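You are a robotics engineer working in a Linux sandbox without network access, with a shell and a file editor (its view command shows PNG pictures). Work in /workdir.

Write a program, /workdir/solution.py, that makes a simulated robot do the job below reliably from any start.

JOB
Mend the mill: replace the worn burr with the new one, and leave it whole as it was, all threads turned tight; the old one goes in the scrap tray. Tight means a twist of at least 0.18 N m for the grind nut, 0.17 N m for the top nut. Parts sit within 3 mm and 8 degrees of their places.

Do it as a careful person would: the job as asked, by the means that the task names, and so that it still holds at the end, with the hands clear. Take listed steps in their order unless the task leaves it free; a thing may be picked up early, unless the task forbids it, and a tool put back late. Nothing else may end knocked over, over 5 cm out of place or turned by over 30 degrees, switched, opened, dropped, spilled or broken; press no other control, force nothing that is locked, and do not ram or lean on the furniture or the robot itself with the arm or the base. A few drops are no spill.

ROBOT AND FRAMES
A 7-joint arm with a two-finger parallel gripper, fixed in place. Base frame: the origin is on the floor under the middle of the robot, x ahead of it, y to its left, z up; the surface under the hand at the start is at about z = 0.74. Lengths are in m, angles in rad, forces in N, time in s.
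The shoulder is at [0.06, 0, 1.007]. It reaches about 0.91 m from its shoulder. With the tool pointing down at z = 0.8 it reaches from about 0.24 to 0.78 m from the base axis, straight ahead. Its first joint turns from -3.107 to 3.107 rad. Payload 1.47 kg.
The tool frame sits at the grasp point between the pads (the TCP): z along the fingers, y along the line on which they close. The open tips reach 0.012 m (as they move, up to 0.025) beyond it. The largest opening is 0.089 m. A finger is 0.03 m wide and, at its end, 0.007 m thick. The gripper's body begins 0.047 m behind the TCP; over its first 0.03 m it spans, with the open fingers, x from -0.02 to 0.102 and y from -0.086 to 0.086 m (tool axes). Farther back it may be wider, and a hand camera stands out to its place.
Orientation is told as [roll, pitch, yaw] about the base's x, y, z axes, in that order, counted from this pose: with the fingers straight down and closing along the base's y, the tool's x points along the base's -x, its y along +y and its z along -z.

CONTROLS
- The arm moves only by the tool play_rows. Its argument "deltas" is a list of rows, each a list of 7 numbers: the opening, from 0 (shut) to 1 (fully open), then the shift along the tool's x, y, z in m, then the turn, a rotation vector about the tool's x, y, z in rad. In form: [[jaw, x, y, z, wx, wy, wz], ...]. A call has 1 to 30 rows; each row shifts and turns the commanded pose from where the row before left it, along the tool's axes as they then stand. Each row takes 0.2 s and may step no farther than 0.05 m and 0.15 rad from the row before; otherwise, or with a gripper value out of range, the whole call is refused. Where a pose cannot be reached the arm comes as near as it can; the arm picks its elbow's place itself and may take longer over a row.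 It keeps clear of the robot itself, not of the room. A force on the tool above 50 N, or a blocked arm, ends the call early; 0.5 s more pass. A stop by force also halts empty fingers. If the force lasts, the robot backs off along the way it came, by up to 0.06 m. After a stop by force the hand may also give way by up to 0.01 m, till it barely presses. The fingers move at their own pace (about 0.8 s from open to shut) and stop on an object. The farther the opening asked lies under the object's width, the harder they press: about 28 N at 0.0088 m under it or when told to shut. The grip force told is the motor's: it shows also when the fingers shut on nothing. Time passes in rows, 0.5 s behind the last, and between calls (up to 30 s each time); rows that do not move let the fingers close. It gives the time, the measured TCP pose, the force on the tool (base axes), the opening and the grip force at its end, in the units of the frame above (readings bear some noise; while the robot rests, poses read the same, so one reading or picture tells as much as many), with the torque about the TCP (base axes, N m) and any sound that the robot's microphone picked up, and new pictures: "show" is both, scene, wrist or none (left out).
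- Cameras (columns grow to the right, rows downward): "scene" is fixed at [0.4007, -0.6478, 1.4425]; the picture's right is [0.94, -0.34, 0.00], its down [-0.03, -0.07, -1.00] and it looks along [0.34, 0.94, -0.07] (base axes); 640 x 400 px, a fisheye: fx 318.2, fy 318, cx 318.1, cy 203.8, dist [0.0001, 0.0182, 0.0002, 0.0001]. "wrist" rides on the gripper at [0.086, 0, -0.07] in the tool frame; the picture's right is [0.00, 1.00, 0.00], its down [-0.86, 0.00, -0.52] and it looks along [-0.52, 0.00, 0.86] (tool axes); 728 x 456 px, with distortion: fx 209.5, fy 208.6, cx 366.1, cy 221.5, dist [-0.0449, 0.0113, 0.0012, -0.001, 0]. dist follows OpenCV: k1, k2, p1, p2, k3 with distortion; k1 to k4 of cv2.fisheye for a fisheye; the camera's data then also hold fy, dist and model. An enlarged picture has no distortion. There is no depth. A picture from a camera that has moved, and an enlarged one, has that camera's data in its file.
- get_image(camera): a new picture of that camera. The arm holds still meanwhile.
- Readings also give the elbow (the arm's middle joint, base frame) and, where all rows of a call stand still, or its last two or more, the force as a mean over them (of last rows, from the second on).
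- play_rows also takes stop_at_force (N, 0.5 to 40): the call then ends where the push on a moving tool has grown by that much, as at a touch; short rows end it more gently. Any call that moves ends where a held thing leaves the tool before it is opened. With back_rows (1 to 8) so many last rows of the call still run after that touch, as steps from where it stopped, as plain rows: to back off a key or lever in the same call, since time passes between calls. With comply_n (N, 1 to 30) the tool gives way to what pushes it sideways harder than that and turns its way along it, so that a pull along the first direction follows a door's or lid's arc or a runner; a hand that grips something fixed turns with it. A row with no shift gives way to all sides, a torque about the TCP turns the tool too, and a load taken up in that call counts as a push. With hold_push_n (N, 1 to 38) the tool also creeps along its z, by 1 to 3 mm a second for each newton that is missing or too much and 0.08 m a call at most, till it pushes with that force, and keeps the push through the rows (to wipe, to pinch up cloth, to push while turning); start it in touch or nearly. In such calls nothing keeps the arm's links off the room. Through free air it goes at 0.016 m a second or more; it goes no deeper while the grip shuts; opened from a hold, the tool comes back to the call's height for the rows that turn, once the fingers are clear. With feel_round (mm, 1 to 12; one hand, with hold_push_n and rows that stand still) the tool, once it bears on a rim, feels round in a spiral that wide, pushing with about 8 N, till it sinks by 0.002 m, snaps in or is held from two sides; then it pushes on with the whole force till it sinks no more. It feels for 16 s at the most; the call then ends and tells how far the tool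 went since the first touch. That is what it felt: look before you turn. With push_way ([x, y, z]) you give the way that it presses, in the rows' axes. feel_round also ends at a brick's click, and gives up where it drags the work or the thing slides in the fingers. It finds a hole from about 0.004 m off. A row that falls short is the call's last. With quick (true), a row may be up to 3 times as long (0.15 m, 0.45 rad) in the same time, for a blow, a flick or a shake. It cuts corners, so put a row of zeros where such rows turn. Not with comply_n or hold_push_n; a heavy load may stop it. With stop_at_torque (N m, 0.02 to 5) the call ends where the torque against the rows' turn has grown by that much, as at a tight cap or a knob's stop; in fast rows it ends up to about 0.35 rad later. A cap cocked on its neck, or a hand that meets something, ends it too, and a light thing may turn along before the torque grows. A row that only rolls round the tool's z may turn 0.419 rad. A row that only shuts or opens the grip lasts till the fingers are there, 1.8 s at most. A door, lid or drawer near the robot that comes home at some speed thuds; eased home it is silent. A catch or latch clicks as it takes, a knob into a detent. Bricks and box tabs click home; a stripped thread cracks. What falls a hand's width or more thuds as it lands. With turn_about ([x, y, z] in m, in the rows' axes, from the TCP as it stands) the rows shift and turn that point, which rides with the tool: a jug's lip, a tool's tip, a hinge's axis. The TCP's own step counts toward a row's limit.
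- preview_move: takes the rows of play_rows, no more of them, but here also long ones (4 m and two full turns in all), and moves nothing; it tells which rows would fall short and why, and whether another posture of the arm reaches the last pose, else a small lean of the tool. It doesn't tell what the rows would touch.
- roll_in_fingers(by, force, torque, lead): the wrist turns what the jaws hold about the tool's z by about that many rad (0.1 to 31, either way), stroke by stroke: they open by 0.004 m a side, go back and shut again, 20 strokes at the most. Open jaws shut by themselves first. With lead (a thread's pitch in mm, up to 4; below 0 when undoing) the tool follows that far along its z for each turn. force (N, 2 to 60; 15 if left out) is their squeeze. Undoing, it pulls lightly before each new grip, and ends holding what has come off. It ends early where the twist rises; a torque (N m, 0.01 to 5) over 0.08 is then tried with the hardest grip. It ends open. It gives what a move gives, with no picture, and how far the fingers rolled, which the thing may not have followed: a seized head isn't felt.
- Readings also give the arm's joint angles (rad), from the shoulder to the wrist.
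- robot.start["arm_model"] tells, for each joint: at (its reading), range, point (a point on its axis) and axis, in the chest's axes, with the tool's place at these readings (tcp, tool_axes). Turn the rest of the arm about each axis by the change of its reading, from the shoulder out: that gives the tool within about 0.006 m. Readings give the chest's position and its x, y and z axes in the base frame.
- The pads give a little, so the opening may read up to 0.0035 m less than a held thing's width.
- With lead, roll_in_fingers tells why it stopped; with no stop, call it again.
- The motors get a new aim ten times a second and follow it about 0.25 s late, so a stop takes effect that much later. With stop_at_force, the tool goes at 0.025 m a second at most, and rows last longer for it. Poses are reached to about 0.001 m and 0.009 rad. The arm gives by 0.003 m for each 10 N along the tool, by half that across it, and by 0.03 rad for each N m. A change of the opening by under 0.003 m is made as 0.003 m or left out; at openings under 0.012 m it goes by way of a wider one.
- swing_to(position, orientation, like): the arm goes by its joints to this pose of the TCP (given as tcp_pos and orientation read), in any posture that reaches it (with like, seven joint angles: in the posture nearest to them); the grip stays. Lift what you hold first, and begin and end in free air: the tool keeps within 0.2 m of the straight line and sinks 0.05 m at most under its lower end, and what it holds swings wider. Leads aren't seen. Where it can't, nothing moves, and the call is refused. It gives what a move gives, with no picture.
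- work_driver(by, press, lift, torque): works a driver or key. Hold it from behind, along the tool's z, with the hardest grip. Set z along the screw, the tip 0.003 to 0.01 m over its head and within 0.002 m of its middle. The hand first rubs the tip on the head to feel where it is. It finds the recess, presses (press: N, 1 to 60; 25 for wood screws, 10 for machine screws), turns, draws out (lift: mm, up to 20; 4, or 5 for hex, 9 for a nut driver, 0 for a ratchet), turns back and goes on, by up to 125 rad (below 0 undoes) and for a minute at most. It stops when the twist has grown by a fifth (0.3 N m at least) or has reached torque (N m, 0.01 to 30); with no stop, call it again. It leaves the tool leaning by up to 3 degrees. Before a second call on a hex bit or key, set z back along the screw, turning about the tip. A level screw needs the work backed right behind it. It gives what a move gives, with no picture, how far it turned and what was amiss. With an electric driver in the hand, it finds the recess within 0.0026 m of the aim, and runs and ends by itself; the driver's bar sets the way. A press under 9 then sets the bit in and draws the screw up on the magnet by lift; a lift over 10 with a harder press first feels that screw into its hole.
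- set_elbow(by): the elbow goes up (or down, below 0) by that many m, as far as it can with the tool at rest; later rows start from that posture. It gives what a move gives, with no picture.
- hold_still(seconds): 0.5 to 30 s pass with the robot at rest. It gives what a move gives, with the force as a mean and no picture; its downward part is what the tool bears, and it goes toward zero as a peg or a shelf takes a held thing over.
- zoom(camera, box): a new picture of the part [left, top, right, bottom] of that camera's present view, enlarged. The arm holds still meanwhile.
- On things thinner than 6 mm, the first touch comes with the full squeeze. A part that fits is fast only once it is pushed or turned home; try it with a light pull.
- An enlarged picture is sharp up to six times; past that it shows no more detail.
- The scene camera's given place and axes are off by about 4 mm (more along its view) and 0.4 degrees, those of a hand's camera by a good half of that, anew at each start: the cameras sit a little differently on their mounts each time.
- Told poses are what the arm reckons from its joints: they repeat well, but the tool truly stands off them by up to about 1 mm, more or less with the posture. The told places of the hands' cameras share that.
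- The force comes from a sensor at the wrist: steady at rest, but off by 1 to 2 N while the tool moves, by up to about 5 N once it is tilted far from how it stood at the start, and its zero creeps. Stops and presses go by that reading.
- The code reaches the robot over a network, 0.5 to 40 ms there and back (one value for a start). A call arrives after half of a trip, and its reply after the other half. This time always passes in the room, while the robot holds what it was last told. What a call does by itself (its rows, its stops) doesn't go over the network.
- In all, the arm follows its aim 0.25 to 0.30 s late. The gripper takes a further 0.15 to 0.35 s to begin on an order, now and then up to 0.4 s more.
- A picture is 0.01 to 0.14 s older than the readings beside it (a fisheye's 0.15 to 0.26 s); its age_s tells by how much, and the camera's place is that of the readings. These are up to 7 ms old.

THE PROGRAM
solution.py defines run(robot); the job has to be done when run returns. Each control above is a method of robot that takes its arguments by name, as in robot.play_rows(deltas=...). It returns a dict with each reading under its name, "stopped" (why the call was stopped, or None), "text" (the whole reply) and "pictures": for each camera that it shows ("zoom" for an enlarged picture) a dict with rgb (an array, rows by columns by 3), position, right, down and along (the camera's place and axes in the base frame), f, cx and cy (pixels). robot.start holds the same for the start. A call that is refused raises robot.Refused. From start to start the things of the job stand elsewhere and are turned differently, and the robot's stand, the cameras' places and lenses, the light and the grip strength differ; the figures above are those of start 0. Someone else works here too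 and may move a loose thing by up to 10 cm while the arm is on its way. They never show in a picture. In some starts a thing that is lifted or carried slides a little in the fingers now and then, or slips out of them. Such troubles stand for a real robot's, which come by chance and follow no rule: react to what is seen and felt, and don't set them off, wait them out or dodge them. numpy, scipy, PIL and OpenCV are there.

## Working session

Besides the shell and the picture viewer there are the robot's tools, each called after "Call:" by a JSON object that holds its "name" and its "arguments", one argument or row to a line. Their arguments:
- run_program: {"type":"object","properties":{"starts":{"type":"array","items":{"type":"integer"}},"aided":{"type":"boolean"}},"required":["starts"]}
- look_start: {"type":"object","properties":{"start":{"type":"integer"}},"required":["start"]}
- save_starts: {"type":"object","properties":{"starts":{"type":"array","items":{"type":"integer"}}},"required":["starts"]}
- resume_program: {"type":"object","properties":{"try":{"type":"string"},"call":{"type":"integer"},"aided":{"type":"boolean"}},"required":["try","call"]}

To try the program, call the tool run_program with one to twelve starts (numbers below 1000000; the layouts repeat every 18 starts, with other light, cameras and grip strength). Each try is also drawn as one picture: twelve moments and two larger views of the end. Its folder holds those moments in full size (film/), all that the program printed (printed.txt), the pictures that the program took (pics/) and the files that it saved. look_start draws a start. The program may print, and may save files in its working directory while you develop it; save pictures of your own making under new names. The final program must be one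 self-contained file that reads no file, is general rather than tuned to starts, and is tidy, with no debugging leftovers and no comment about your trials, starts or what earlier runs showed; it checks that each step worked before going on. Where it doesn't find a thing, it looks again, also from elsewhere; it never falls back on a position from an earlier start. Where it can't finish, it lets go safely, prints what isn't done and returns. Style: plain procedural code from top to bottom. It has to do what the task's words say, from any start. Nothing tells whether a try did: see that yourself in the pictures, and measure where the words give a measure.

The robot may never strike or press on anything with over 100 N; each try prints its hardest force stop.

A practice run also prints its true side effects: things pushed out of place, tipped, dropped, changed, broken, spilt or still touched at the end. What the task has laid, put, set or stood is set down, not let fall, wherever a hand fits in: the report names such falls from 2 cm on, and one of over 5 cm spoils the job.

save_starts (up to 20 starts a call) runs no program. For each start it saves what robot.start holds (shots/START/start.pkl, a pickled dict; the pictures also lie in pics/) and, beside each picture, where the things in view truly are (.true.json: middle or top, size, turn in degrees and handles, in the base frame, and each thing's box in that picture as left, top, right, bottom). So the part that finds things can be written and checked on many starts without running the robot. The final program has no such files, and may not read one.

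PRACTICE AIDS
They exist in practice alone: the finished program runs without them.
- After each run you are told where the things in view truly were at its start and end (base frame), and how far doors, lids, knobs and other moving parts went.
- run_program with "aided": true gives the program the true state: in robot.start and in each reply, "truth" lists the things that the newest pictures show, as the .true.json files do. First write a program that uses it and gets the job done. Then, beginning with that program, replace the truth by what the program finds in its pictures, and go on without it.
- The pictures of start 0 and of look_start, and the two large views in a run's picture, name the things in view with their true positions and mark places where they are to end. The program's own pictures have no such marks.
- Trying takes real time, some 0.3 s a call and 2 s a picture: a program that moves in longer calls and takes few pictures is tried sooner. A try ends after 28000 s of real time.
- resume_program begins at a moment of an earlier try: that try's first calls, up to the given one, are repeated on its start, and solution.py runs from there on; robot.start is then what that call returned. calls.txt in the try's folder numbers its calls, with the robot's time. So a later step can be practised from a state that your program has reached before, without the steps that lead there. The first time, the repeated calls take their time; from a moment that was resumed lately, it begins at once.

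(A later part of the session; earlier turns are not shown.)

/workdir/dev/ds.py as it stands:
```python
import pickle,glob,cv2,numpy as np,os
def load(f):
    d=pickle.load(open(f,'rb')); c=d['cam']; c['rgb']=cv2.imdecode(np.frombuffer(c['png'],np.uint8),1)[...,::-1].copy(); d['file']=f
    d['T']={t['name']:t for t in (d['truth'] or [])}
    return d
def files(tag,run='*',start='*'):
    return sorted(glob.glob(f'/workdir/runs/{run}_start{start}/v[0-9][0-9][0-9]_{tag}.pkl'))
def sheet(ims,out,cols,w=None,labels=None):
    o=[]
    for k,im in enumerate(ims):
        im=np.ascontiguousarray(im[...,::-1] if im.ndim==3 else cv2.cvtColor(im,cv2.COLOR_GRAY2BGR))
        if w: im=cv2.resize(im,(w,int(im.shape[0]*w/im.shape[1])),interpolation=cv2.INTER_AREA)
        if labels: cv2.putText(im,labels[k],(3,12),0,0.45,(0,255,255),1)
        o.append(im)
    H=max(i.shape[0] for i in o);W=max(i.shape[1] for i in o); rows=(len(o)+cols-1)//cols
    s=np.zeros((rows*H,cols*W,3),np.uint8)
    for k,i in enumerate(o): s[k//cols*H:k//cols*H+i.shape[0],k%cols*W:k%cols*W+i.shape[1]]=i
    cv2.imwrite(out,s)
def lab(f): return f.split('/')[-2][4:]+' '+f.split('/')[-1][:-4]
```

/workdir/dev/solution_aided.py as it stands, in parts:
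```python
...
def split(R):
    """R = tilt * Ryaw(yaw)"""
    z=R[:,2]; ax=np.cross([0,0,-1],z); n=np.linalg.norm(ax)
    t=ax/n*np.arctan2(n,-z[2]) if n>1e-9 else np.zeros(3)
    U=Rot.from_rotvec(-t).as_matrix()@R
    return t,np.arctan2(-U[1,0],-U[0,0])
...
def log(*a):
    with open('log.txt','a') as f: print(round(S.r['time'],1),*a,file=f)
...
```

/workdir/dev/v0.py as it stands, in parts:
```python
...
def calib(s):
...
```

View /tmp/a.png

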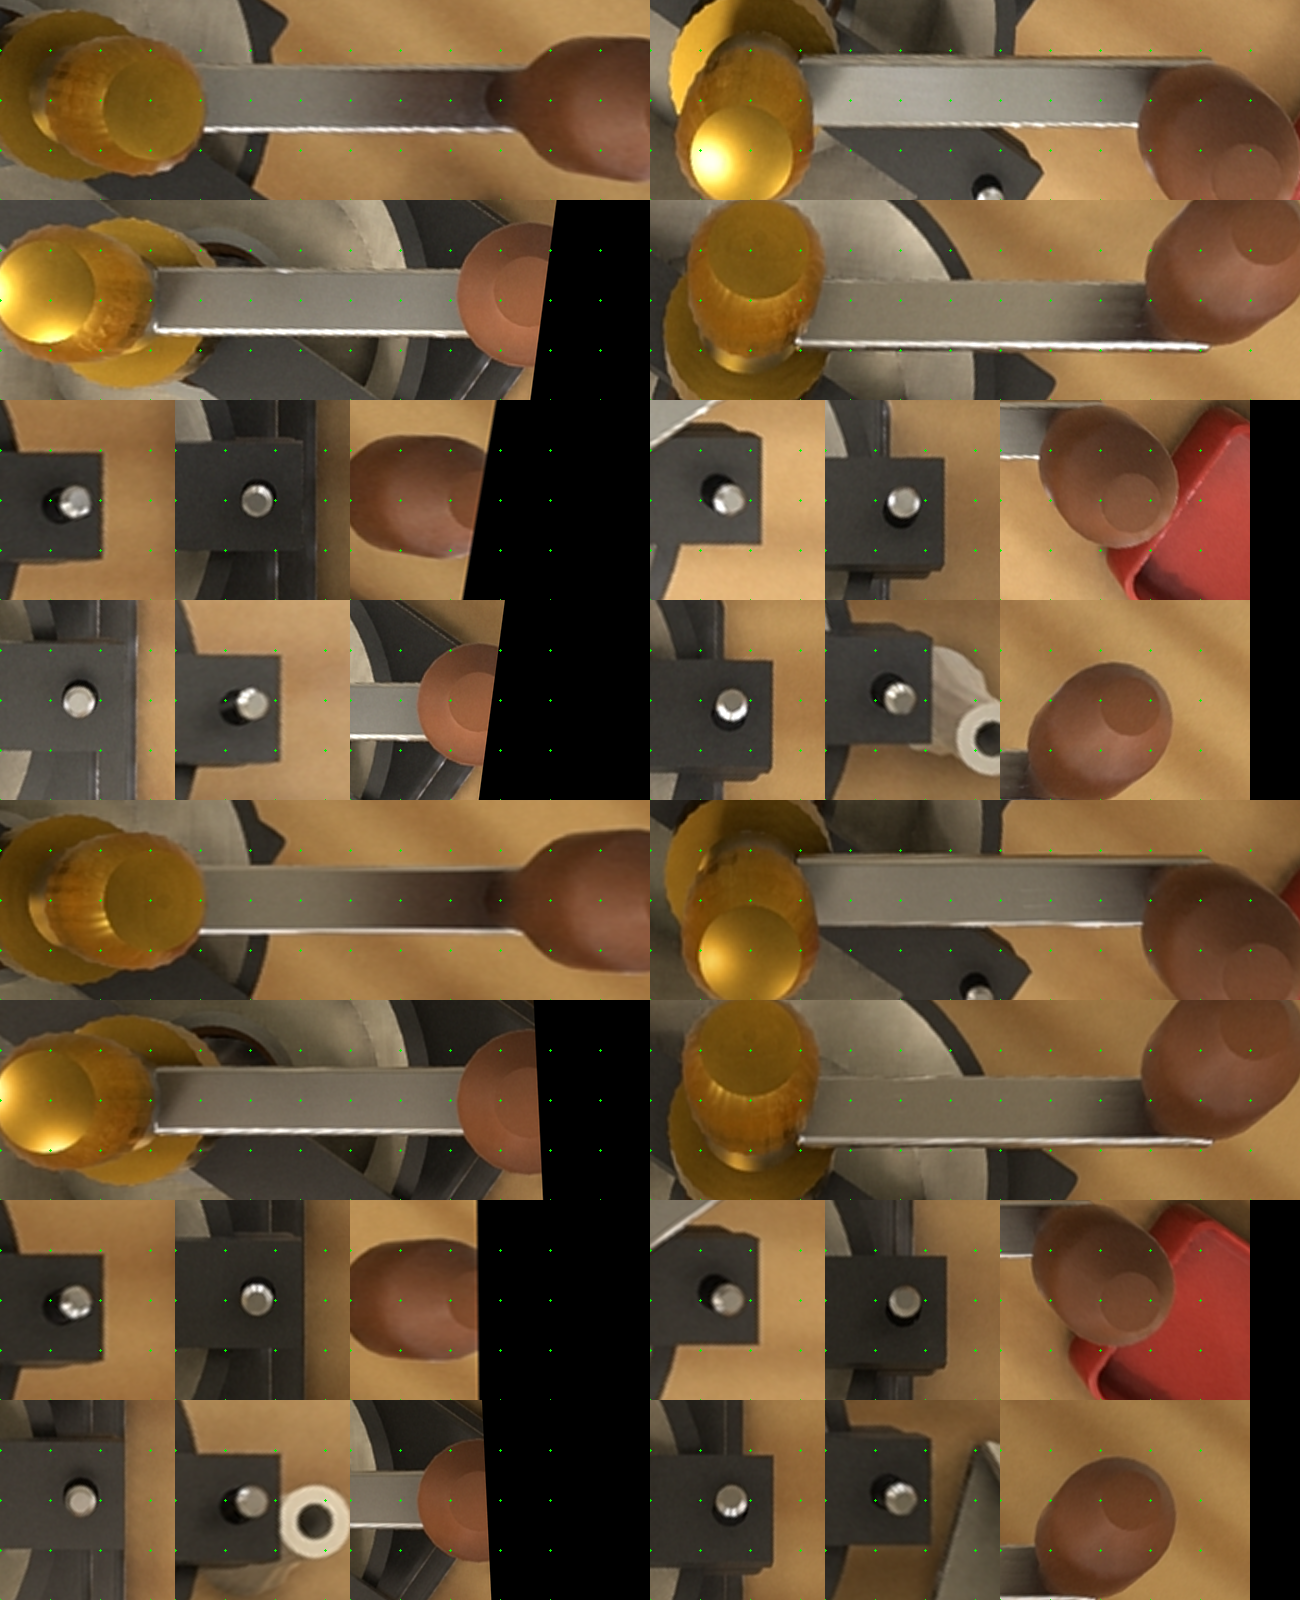

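```bash
mkdir -p /workdir/src; cd /workdir/src; cat > a_head.py <<'E'
"""Mend the coffee mill: strip its shaft, swap the burr and build the mill up again.

Everything is found with the wrist camera: roughly by its colours, then exactly by
its edges. Poses are 4 x 4 matrices in the base frame. The frame of a part has its
origin in the middle of its underside, on the axis of its hole, with z up.
"""
from types import SimpleNamespace

import cv2
import numpy as np
from numpy.linalg import inv, norm
from scipy.ndimage import gaussian_filter1d, map_coordinates
from scipy.optimize import least_squares
from scipy.spatial.transform import Rotation

TABLE = 0.74
RIM = TABLE + 0.125         # the hopper's rim
SHAFT_TOP = TABLE + 0.182
CRUISE = TABLE + 0.25       # height of the TCP between two places
FULL_OPENING = 0.089
STROKE = 4.1                # the turn that the wrist gives a nut with one grip
DOWN = np.diag([-1.0, 1.0, -1.0, 1.0])

state = SimpleNamespace()


class Failed(Exception):
    """A step cannot be done."""


class Slipped(Exception):
    """The held part has left the fingers."""


# ---------------------------------------------------------------- geometry

def motion(shift=(0, 0, 0), turn=(0, 0, 0)):
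    matrix = np.eye(4)
    matrix[:3, :3] = Rotation.from_rotvec(turn).as_matrix()
    matrix[:3, 3] = shift
    return matrix


def level(xy, z, yaw=0.0):
    return motion([xy[0], xy[1], z], [0, 0, yaw])


def transform(pose, points):
    return np.asarray(points) @ pose[:3, :3].T + pose[:3, 3]


def wrap(angle):
    return (angle + np.pi) % (2 * np.pi) - np.pi


def heading(angle):
    return np.array([np.cos(angle), np.sin(angle)])


def yaw_of(pose):
    return np.arctan2(pose[1, 0], pose[0, 0])


def xy_of(pose):
    return pose[:2, 3].copy()


def azimuth(xy):
    return np.arctan2(xy[1], xy[0] - 0.06)


def ring(radius, z, count=16, x=0.0):
    """Points of a level circle, each followed by its outward normal."""
    angles = np.arange(count) * 2 * np.pi / count
    normals = np.stack([np.cos(angles), np.sin(angles), 0 * angles], axis=1)
    return np.hstack([normals * radius + [x, 0, z], normals])


def rails(x0, x1, y, z, count=12):
    """Points of two level lines along x, at +y and -y, with their outward normals."""
    return np.array([[x, side * y, z, 0, side, 0]
                     for side in (1, -1) for x in np.linspace(x0, x1, count)])


def ends(x, y, z, count=4):
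    """Points of two level lines across x, at +x and -x, with their outward normals."""
    return rails(-y, y, x, z, count)[:, [1, 0, 2, 4, 3, 5]]


# ---------------------------------------------------------------- the things
# look: colours that points show (weight above 0) or do not show (below 0).
# edges: outlines for the exact fit. seat: height of the underside on the mill.
# hold: height of the TCP over the underside. thread: rise of a nut till it is free.

MILL_LOOK = [("pale", 0.6, ring(0.050, 0, 32)), ("dark", 0.4, ring(0.060, 0, 32)),
             ("wood", -0.5, ring(0.066, -0.04, 24)), ("pale", -0.4, ring(0.066, -0.04, 24))]
RIM_EDGES = ring(0.057, 0, 120)
PINS_LOOK = [("pale", 1, np.vstack([ring(0.001, 0.010, 4, x) for x in (-0.066, 0.066)])),
             ("dark", 1, np.vstack([ring(0.006, 0.006, 8, x) for x in (-0.066, 0.066)])),
             ("dark", 1, np.vstack([rails(x, 1.7 * x, 0.008, 0.006) for x in (-0.03, 0.03)]))]
PIN_EDGES = np.vstack([ring(0.003, 0.0095, 24, x) for x in (-0.066, 0.066)])
ARM_LOOK = [("brown", 1, ring(0.006, 0.026, 8, 0.086)), ("red", -1, ring(0.006, 0.026, 8, 0.086)),
            ("pale", 1, rails(0.025, 0.065, 0.003, 0.005))]
ARM_EDGES = rails(0.022, 0.068, 0.007, 0.005, 20)
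TRAY_LOOK = [("red", 1, np.vstack([rails(-0.045, 0.045, 0.035, 0.008), ends(0.045, 0.03, 0.008, 8)])),
             ("red", -1, np.vstack([rails(-0.06, 0.06, 0.056, 0.008), ends(0.066, 0.05, 0.008, 8)]))]

TOP_NUT = SimpleNamespace(
    name="top nut", width=0.025, seat=TABLE + 0.171, hold=0.026, symmetry=0,
    pitch=0.001, thread=0.007, twist=0.17,
    look=[("brass", 1, np.vstack([ring(0.004, 0.010, 6), ring(0.009, 0.010)])),
          ("brass", -1, ring(0.017, 0.008))],
    edges=ring(0.00885, 0.0187, 72))
CRANK = SimpleNamespace(
    name="crank", width=0.022, seat=TABLE + 0.159, hold=0.0255, symmetry=1, pitch=0,
    look=[("grey", 0.7, np.vstack([ring(0.008, 0.010, 12), rails(0.015, 0.065, 0.003, 0.005)])),
          ("brown", 0.3, ring(0.005, 0.024, 8, 0.086)),
          ("grey", -1, np.vstack([ring(0.017, 0.008)[3:-2], rails(0.025, 0.07, 0.013, 0.005)]))],
    edges=np.vstack([ring(0.011, 0.012, 48), ring(0.0037, 0.012, 24), ARM_EDGES]))
GRIND_NUT = SimpleNamespace(
    name="grind nut", width=0.036, seat=TABLE + 0.143, hold=0.0255, symmetry=0,
    pitch=0.0015, thread=0.0095, twist=0.18,
    look=[("brass", 1, np.vstack([ring(0.010, 0.010), ring(0.015, 0.009)])),
          ("brass", -1, ring(0.024, 0.006))],
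    edges=np.vstack([ring(0.018, 0.012, 60), ring(0.00533, 0.012, 36)]))
BRIDGE = SimpleNamespace(
    name="bridge", width=0.022, seat=RIM, hold=0.0255, symmetry=2, pitch=0,
    look=[("dark", 1, rails(-0.071, 0.071, 0.006, 0.005, 16)),
          ("grey", -0.6, rails(-0.07, 0.07, 0.018, 0.004)), ("grey", -0.4, ends(0.081, 0.008, 0.004))],
    edges=np.vstack([ring(0.011, 0.018, 36), ring(0.0055, 0.018, 36), ends(0.075, 0.008, 0.006, 8),
                     rails(0.022, 0.072, 0.011, 0.006), rails(-0.072, -0.03, 0.011, 0.006)]))
NEW_BURR = SimpleNamespace(
    name="new burr", width=0.021, seat=TABLE + 0.091, hold=0.049, symmetry=0, pitch=0,
    look=[("pale", 1, np.vstack([ring(0.013, 0.004), ring(0.008, 0.030, 8)])),
          ("grey", -1, ring(0.025, 0.010))],
    edges=np.vstack([ring(0.0105, 0.034, 60), ring(0.00545, 0.034, 36)]))
WORN_BURR = SimpleNamespace(**{
    **vars(NEW_BURR), "name": "worn burr",
    "look": [("rust", 1, np.vstack([ring(0.013, 0.004), ring(0.008, 0.020, 8)])),
             ("rust", -1, ring(0.025, 0.010))]})

E
cat > b_see.py <<'E'

# ---------------------------------------------------------------- seeing

def view_of(picture):
    """A picture with its camera, corrected for the way that camera sits on its mount."""
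    camera = np.eye(4)
    camera[:3, :3] = Rotation.from_matrix(
        np.transpose([picture["right"], picture["down"], picture["along"]])).as_matrix()
    camera[:3, 3] = picture["position"]
    return SimpleNamespace(
        camera=camera @ state.mount, dist=picture.get("dist"), colours=None,
        focal=np.array([picture["f"], picture.get("fy", picture["f"])]),
        centre=np.array([picture["cx"], picture["cy"]]),
        rgb=cv2.GaussianBlur(np.asarray(picture["rgb"], np.float32), (0, 0), 0.7))


def project(view, points):
    """Pixels of points; those outside the lens's field land far off the picture."""
    local = transform(inv(view.camera), points)
    x, y = (np.clip(local[..., k] / np.maximum(local[..., 2], 1e-4), -4, 4) for k in (0, 1))
    if view.dist is not None:
        k1, k2, p1, p2 = view.dist[:4]
        r2 = np.minimum(x * x + y * y, 6)
        gain = 1 + k1 * r2 + k2 * r2 * r2
        x, y = (x * gain + 2 * p1 * x * y + p2 * (r2 + 2 * x * x),
                y * gain + 2 * p2 * x * y + p1 * (r2 + 2 * y * y))
    return np.stack([x, y], axis=-1) * view.focal + view.centre


def sample(image, pixels, mode="constant"):
    return map_coordinates(image, [pixels[..., 1], pixels[..., 0]], order=1, mode=mode)


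def ramp(values, low, high):
    return np.clip((values - low) / (high - low), 0, 1)


def colours(view):
    """Maps from 0 to 1 of the colours that matter, judged against the table's wood."""
    if view.colours is None:
        red, green, blue = np.log(view.rgb + 12).transpose(2, 0, 1)
        tones = np.stack([green - red, blue - red, (red + green + blue) / 3])
        warm = (abs(tones[0] + 0.25) < 0.2) & (abs(tones[1] + 0.7) < 0.35) & (tones[2] > 3.8)
        wood = np.median(tones[:, warm], axis=1) if warm.any() else np.zeros(3)
        green, blue, light = tones - wood[:, None, None]
        grey = ramp(blue, 0.18, 0.34) * ramp(green, -0.05, 0.05)
        dark = grey * ramp(light, -0.35, -0.65)
        red = ramp(green, -0.32, -0.45)
        brown = ramp(green, -0.06, -0.14)
        brass = ramp(blue, -0.10, -0.28) * ramp(green, -0.3, -0.18)
        view.colours = dict(grey=grey, dark=dark, pale=grey - dark, red=red, brown=brown,
                            rust=brown - red, brass=brass,
                            wood=1 - np.max([grey, brown, brass], axis=0))
    return view.colours


def match(views, look, around, z, half, yaws=(0.0,), cell=0.002):
    """Where within half of around a thing standing at height z looks most like look.

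    Returns the pose and its score (about 1 for a full match), a mean over the views.
    """
    margin = int(max(norm(points[:, :2], axis=1).max() for _, _, points in look) / cell) + 2
    size = 2 * int(half / cell) + 1
    axis = (np.arange(size + 2 * margin) - margin - size // 2) * cell
    x, y = np.meshgrid(around[0] + axis, around[1] + axis, indexing="ij")
    scores = np.zeros((len(yaws), size, size), np.float32)
    for colour, weight, points in look:
        for height in np.unique(points[:, 2]):
            plane = np.stack([x, y, np.full_like(x, z + height)], axis=-1)
            layer = np.mean([sample(colours(view)[colour], project(view, plane))
                             for view in views], axis=0) * weight / len(points)
            for score, yaw in zip(scores, yaws):
                turned = transform(level((0, 0), 0, yaw), points[points[:, 2] == height, :3])
                for i, j in np.round(turned[:, :2] / cell).astype(int) + margin:
                    score += layer[i:i + size, j:j + size]
    k, i, j = np.unravel_index(scores.argmax(), scores.shape)
    return level(around + axis[[i + margin, j + margin]], z, yaws[k]), float(scores.max())


def find_edges(view, points, normals, reach):
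    """The strongest edge within reach of each point along its normal, and its contrast."""
    offsets = np.linspace(-reach, reach, 33)
    pixels = project(view, points[:, None] + normals[:, None] * offsets[:, None])
    profile = np.stack([sample(view.rgb[..., k], pixels, "nearest") for k in range(3)], axis=-1)
    slope = norm(gaussian_filter1d(profile, 1.5, axis=1, order=1, mode="nearest"), axis=-1)
    peak = np.clip(slope.argmax(axis=1), 1, 31)
    rows = np.arange(len(points))
    before, top, after = (slope[rows, peak + k] for k in (-1, 0, 1))
    fraction = np.clip(0.5 * (before - after) / np.minimum(before - 2 * top + after, -1e-6), -1, 1)
    step = profile[rows, np.minimum(peak + 6, 32)] - profile[rows, np.maximum(peak - 6, 0)]
    contrast = norm(step, axis=1) / (norm(profile[rows, peak], axis=1) + 30)
    seen = ((pixels > 1) & (pixels < np.array(view.rgb.shape[1::-1]) - 2)).all(axis=(1, 2))
    found = points + normals * (offsets[peak] + fraction * reach / 16)[:, None]
    return found, contrast * seen * (abs(peak - 16) < 15)


def fit(view, edges, start, slack, reach=0.003):
    """Move a pose from start till its edges lie on those of the picture.

    slack is how far it may well be off: three shifts and three turns in its own axes.
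    Returns the pose and the share of the edges that the picture bears out.
    """
    eye = view.camera[:3, 3]
    pixel = norm(start[:3, 3] - eye) / view.focal[0]
    change = np.zeros(6)

    def moved(change):
        return start @ motion(*np.split(change * slack, 2))

    def misfit(change):
        return (planes * (transform(moved(change), edges[:, :3]) - eye)).sum(axis=1)

    def residuals(change):
        return np.concatenate([weights * np.arcsinh(misfit(change) / scale), change])

    for width in (reach, reach / 2, reach / 4, reach / 4):
        width = max(width, 4 * pixel)
        pose = moved(change)
        normals = edges[:, 3:] @ pose[:3, :3].T
        found, contrast = find_edges(view, transform(pose, edges[:, :3]), normals, width)
        planes = np.cross(found - eye, np.cross(pose[:3, 2], normals))
        planes /= norm(planes, axis=1, keepdims=True)
        scale = width / 10
        weights = ramp(contrast, 0.02, 0.1)
        for _ in range(4):
            change = least_squares(residuals, change, method="lm", max_nfev=20).x
            weights = ramp(contrast, 0.02, 0.1) / np.hypot(1, (misfit(change) / scale / 2) ** 2)
    close = abs(misfit(change)) < max(0.00015, 0.7 * pixel)
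    return moved(change), float(np.mean(close & (contrast > 0.04)))


def best_fit(view, edges, starts, slack, reach=0.003):
    return max((fit(view, edges, start, slack, reach) for start in starts), key=lambda f: f[1])

E
cd ../dev; cat > lib.py <<'E'
import sys,time; sys.path.insert(0,'/workdir/dev')
from ds import *; from v0 import calib
exec(open('/workdir/src/a_head.py').read()+open('/workdir/src/b_see.py').read())
np.set_printoptions(precision=2,suppress=True,linewidth=180)
state.mount=np.eye(4)
def sn(f): return int(f.split('/')[-2].split('start')[1])
def get(f,cal=True):
    d=load(f); M,c=calib(sn(f)); state.mount=motion(c[:3],c[3:]) if cal else np.eye(4); return d,view_of(d['cam']),M
NAMES={'top':(TOP_NUT,'top nut'),'gri':(GRIND_NUT,'grind nut'),'bea':(BRIDGE,'bearing bridge'),'new':(NEW_BURR,'new burr'),'mil':(CRANK,'mill crank'),'wor':(WORN_BURR,'worn burr')}
def tpose(t):
    c=np.array(t['centre'][:2]); a=np.radians(t['yaw'])
    if 'crank' in t['name']: c=c-0.044*heading(a)
    return level(c,t['foot_top_z'][0],a)
def hand(d): 
    H=np.eye(4); H[:3,:3]=Rotation.from_euler('xyz',d['o']).as_matrix(); H[:3,3]=d['p']; return H@DOWN
E
cat > t6.py <<'E'
from lib import *
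for tag in ('start','survey','millw'):
  for f in files(tag)[::1 if tag!='millw' else 5]:
    d,v,M=get(f,False); t=time.time()
    p,s=match([v],MILL_LOOK,np.array([0.45,0]),RIM,0.7,cell=0.003)
    q,sup=fit(v,RIM_EDGES,p,[.01,.01,.005,1e-3,1e-3,1e-5],0.005)
    # best false match
    best=0
    for c in ([0,0.35],[0,-0.35],[0.35,0],[-0.35,0],[.35,.35],[-.35,.35],[.35,-.35],[-.35,-.35]):
        best=max(best,match([v],MILL_LOOK,M+c,RIM,0.29,cell=0.004)[1])
    print(lab(f),(xy_of(p)-M)*1000,round(s,2),(q[:3,3]-[*M,RIM])*1000,round(sup,2),'false',round(best,2))
E
python t6.py
```

```text
start0 v001_start [-2.05 -0.62] 0.55 [-1.35 -0.98 -1.64] 0.66 false 0.42
start1 v001_start [510.72 295.32] 0.51 [534.35 256.63   2.53] 0.28 false 0.51
start10 v001_start [675.41  48.82] 0.55 [677.78  35.45  -2.02] 0.55 false 0.53
start15 v001_start [-1.56  1.25] 0.57 [-12.88 -10.25  17.14] 0.56 false 0.44
start16 v001_start [-6.4  -1.92] 0.58 [-0.14 -3.94 -6.1 ] 0.56 false 0.52
start2 v001_start [-6.46  3.83] 0.46 [-23.93  21.3   22.52] 0.4 false 0.51
start3 v001_start [-4.72 -2.83] 0.53 [-13.11  -2.61  15.81] 0.57 false 0.49
start4 v001_start [-0.41  1.01] 0.47 [-20.15   0.67  22.65] 0.59 false 0.5
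start5 v001_start [515.13 342.65] 0.46 [517.96 340.88   3.81] 0.23 false 0.47
start6 v001_start [ 0.39 -1.08] 0.56 [-12.31   0.32  14.76] 0.6 false 0.45
start7 v001_start [-7.4 -4.8] 0.56 [-5.05  0.42  2.1 ] 0.47 false 0.5
start8 v001_start [-1.89 -5.49] 0.45 [-11.47   3.73  19.82] 0.63 false 0.42
start0 v002_survey [-410.05  170.38] 0.53 [-420.86  175.98   -3.75] 0.28 false 0.55
start1 v002_survey [-410.28  -28.68] 0.56 [-419.48  -30.42   -4.36] 0.29 false 0.55
start10 v002_survey [-248.59  501.82] 0.66 [-265.03  509.2   -11.47] 0.44 false 0.65
start15 v002_survey [-415.56 -229.75] 0.59 [-425.66 -224.86   -3.59] 0.29 false 0.6
start16 v002_survey [-459.4    73.08] 0.62 [-466.04   70.      0.22] 0.31 false 0.62
start2 v002_survey [-549.46  123.83] 0.58 [-561.24  129.7     4.08] 0.44 false 0.61
start3 v002_survey [1.28 3.17] 0.54 [-1.14  1.85 12.31] 0.54 false 0.54
start4 v002_survey [-462.41  -82.99] 0.68 [-484.27  -89.11  -13.37] 0.42 false 0.68
start5 v002_survey [-414.87  -26.35] 0.55 [-425.22  -28.28   -3.95] 0.33 false 0.56
start6 v002_survey [-416.61   19.92] 0.6 [-425.2    16.54   -4.49] 0.28 false 0.61
start7 v002_survey [-1.4  1.2] 0.57 [-1.43  2.26  1.63] 0.62 false 0.57
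start8 v002_survey [-409.89  -23.49] 0.6 [-425.25  -23.77   -5.71] 0.33 false 0.59
start0 v003_millw [-2.05  2.38] 0.6 [-0.49  0.63 -0.31] 0.73 false 0.52
start1 v005_millw [3.72 4.32] 0.54 [2.23 4.55 8.67] 0.63 false 0.53
start10 v007_millw [552.41 348.82] 0.5 [555.47 343.52   3.74] 0.3 false 0.51
start15 v009_millw [-1.56  1.25] 0.52 [-0.14 -1.21  5.82] 0.77 false 0.48
start2 v003_millw [-0.46  0.83] 0.65 [ 0.75 -0.42  0.01] 0.78 false 0.5
start3 v005_millw [-571.72   54.17] 0.56 [-580.04   56.72   -2.41] 0.38 false 0.56
start4 v007_millw [-408.41 -100.99] 0.54 [-408.19 -102.63    0.01] 0.36 false 0.54
start5 v009_millw [-3.87 -2.35] 0.52 [-3.54 -4.14  4.9 ] 0.75 false 0.47
start7 v003_millw [-1.4 -1.8] 0.6 [ 0.11 -2.61  1.18] 0.79 false 0.44
start8 v005_millw [-574.89   60.51] 0.56 [-588.31   65.95   -6.84] 0.33 false 0.57
```

```bash
cd /workdir/dev; cat > t7.py <<'E'
from lib import *
ims=[]
for f in [files('survey',start=s)[0] for s in (0,10,4)]+[files('start',start=5)[0],files('millw',start=7)[0]]:
    d,v,M=get(f,False); c=colours(v)
    ims+=[d['cam']['rgb'],(np.stack([c['red'],c['pale'],c['dark']],-1)*255).astype(np.uint8),(np.stack([c['rust'],c['wood']*0.5+c['brass'],c['brass']],-1).clip(0,1)*255).astype(np.uint8)]
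sheet(ims,'/tmp/a.png',3,620)
E
python t7.py
```

```text
(no output)
```

View /tmp/a.png

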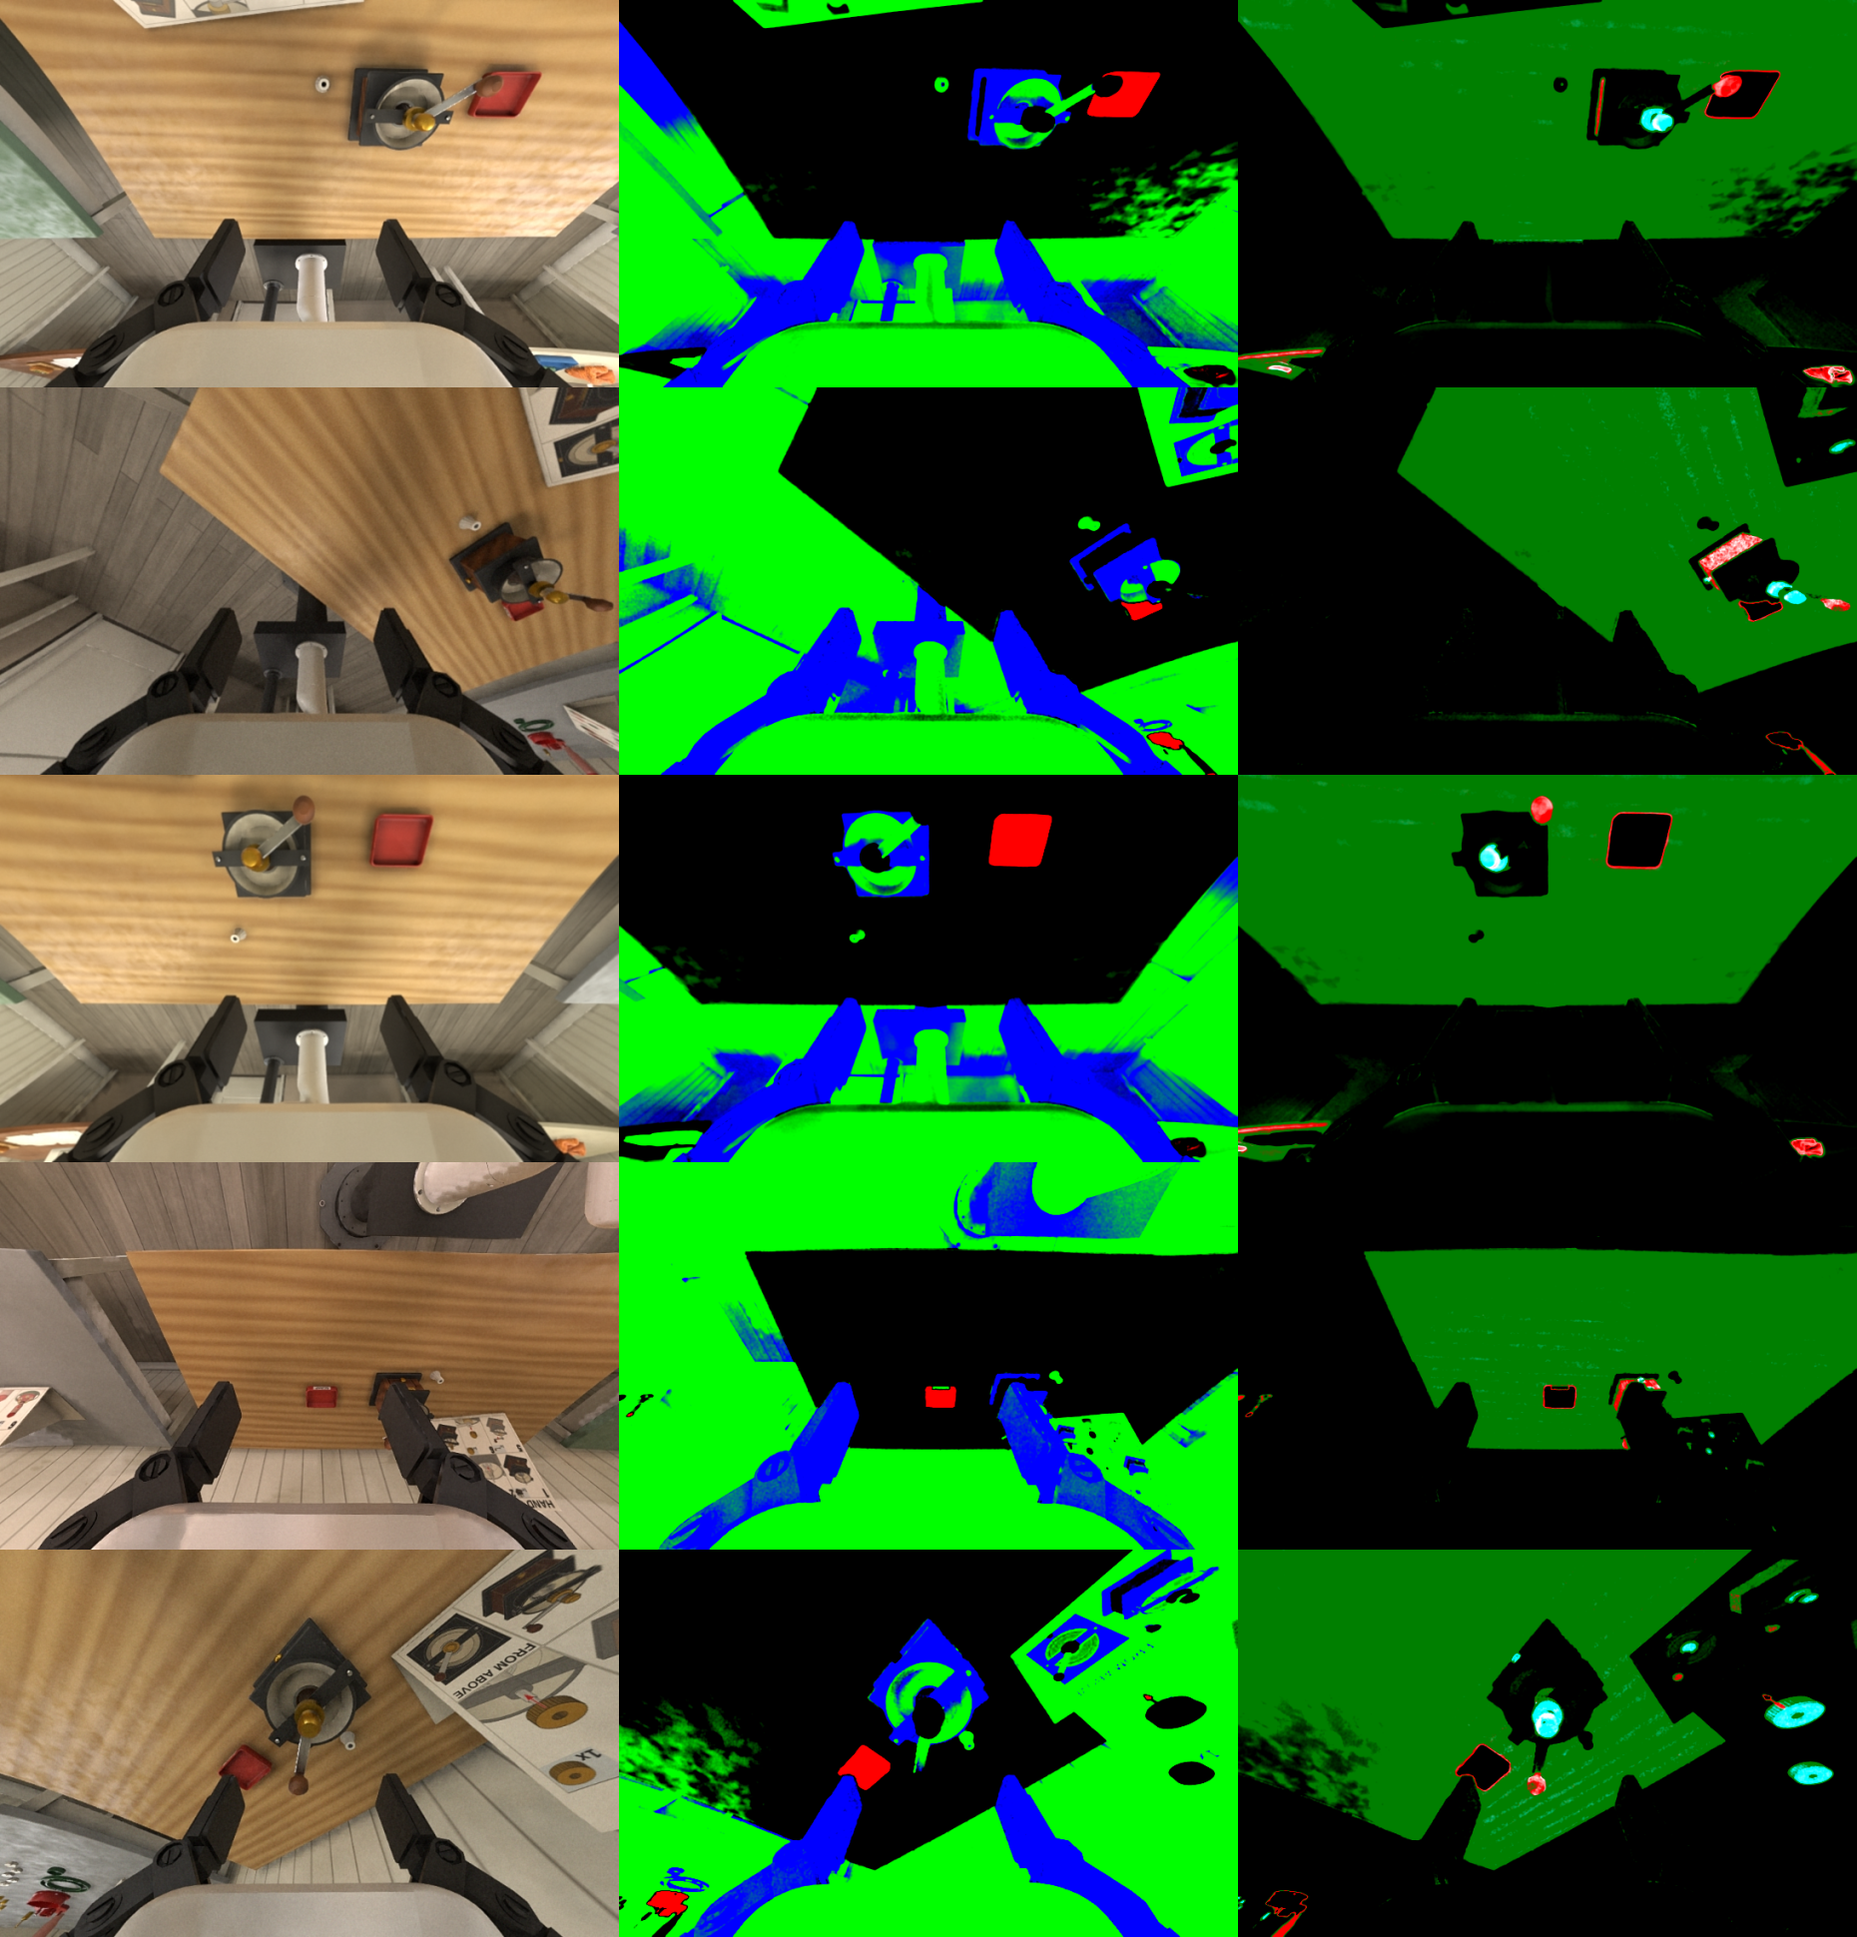

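```bash
cd /workdir/src; python - <<'E'
import re
s=open('a_head.py').read()
a=s.index('MILL_LOOK'); b=s.index('RIM_EDGES')
s=s[:a]+'''MILL_LOOK = [("light", 0.8, ring(0.053, 0, 48)), ("light", -0.8, ring(0.060, 0, 48)),
             ("grey", 0.2, ring(0.045, 0)), ("dark", 0.3, ring(0.068, -0.04, 24)),
             ("wood", 0.4, ring(0.15, -0.125, 24)), ("brass", 0.2, ring(0.008, 0.04, 8))]
'''+s[b:]
open('a_head.py','w').write(s)
s=open('b_see.py').read()
s=s.replace('''wood = np.median(tones[:, warm], axis=1) if warm.any() else np.zeros(3)''','''wood = np.median(tones[:, warm] if warm.any() else tones.reshape(3, -1), axis=1)''')
s=s.replace('ramp(blue, 0.18, 0.34) *','ramp(blue, 0.24, 0.36) *')
s=s.replace('''rust=brown - red, brass=brass,
''','''rust=brown - red, brass=brass, light=np.clip(light, -1.2, 0),
''')
s=s.replace('''def find_edges(view, points, normals, reach):
    """The strongest edge within reach of each point along its normal, and its contrast."""''','''def find_edges(view, points, normals, reach, darkening):
    """The strongest edge within reach of each point along its normal, and its contrast.

    With darkening, only edges count that get darker along the normal.
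    """''')
s=s.replace('''    slope = norm(gaussian_filter1d(profile, 1.5, axis=1, order=1, mode="nearest"), axis=-1)
''','''    slope = gaussian_filter1d(profile, 1.5, axis=1, order=1, mode="nearest")
    slope = -slope.sum(axis=-1) if darkening else norm(slope, axis=-1)
''')
s=s.replace('def fit(view, edges, start, slack, reach=0.003):','def fit(view, edges, start, slack, reach=0.003, darkening=False):')
s=s.replace('found, contrast = find_edges(view, transform(pose, edges[:, :3]), normals, width)','found, contrast = find_edges(view, transform(pose, edges[:, :3]), normals, width, darkening)')
open('b_see.py','w').write(s)
E
cd ../dev; sed -i 's/1e-5\],0.005)/1e-5],0.005,True)/' t6.py; python t6.py
```

```text
start0 v001_start [-2.05 -0.62] 1.16 [-1.09 -0.91 -2.12] 0.81 false 0.76
start1 v001_start [-5.28 -1.68] 0.81 [-11.07  -7.41   4.55] 0.29 false 0.79
start10 v001_start [-2.59  0.82] 1.05 [-0.25 -2.92 -1.65] 0.77 false 0.76
start15 v001_start [-1.56  1.25] 0.94 [-1.07  0.4   1.48] 0.57 false 0.81
start16 v001_start [-6.4  -1.92] 0.96 [ 1.27 -4.66 -7.58] 0.68 false 0.72
start2 v001_start [-3.46  3.83] 0.83 [-16.98  16.74  13.07] 0.52 false 0.76
start3 v001_start [-1.72 -2.83] 1.11 [ 1.24 -2.69 -4.74] 0.81 false 0.81
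start4 v001_start [-0.41  1.01] 0.98 [ 1.49  1.42 -1.93] 0.78 false 0.79
start5 v001_start [-0.87  3.65] 0.81 [ 2.94  5.92 -2.21] 0.28 false 0.79
start6 v001_start [ 0.39 -1.08] 1.05 [ 2.03 -2.07 -1.57] 0.84 false 0.77
start7 v001_start [-4.4 -4.8] 0.94 [-1.99 -1.06 -1.71] 0.65 false 0.78
start8 v001_start [-1.89 -5.49] 1.01 [ 0.23 -6.93 -2.8 ] 0.81 false 0.75
start0 v002_survey [3.95 2.38] 1.15 [1.24 1.   0.74] 0.81 false 0.74
start1 v002_survey [3.72 1.32] 1.29 [ 4.36  0.7  -0.12] 0.86 false 0.77
start10 v002_survey [0.41 0.82] 1.0 [1.54 4.1  1.19] 0.78 false 0.75
start15 v002_survey [1.44 4.25] 0.93 [ 1.1  -0.05  4.51] 0.56 false 0.79
start16 v002_survey [2.6  4.08] 1.24 [ 0.48  2.38 -1.08] 0.86 false 0.78
start2 v002_survey [2.54 0.83] 1.23 [ 1.09 -0.41  0.01] 0.85 false 0.8
start3 v002_survey [1.28 3.17] 1.25 [-0.7   2.34 -0.71] 0.79 false 0.75
start4 v002_survey [-0.41 -1.99] 1.17 [ 0.37 -1.39  1.84] 0.85 false 0.81
start5 v002_survey [5.13 0.65] 1.21 [ 5.79 -0.02  4.5 ] 0.86 false 0.77
start6 v002_survey [0.39 1.92] 1.32 [-0.07  1.59  1.01] 0.84 false 0.79
start7 v002_survey [-1.4  1.2] 1.3 [-1.43  2.28  1.62] 0.88 false 0.75
start8 v002_survey [-1.89  6.51] 0.98 [-1.73  5.95 -1.66] 0.79 false 0.74
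start0 v003_millw [0.95 2.38] 1.27 [-0.5   0.62 -0.26] 0.85 false 0.76
start1 v005_millw [3.72 4.32] 1.19 [ 2.41  3.22 -0.11] 0.82 false 0.84
start10 v007_millw [ 3.41 -2.18] 1.09 [ 2.41 -0.47 -0.03] 0.82 false 0.83
start15 v009_millw [1.44 1.25] 1.18 [-0.15 -1.22  5.8 ] 0.84 false 0.81
start2 v003_millw [-0.46  0.83] 1.28 [ 0.76 -0.41 -0.06] 0.83 false 0.79
start3 v005_millw [-1.72  3.17] 1.16 [-2.51  0.8  -1.93] 0.82 false 0.84
start4 v007_millw [-0.41 -1.99] 1.22 [-0.11 -1.71  1.86] 0.83 false 0.83
start5 v009_millw [-0.87 -2.35] 1.22 [-3.55 -4.13  4.93] 0.85 false 0.8
start7 v003_millw [ 1.6 -1.8] 1.3 [ 0.11 -2.61  1.2 ] 0.84 false 0.83
start8 v005_millw [-4.89  3.51] 1.17 [-4.88  3.24 -1.42] 0.88 false 0.84
```

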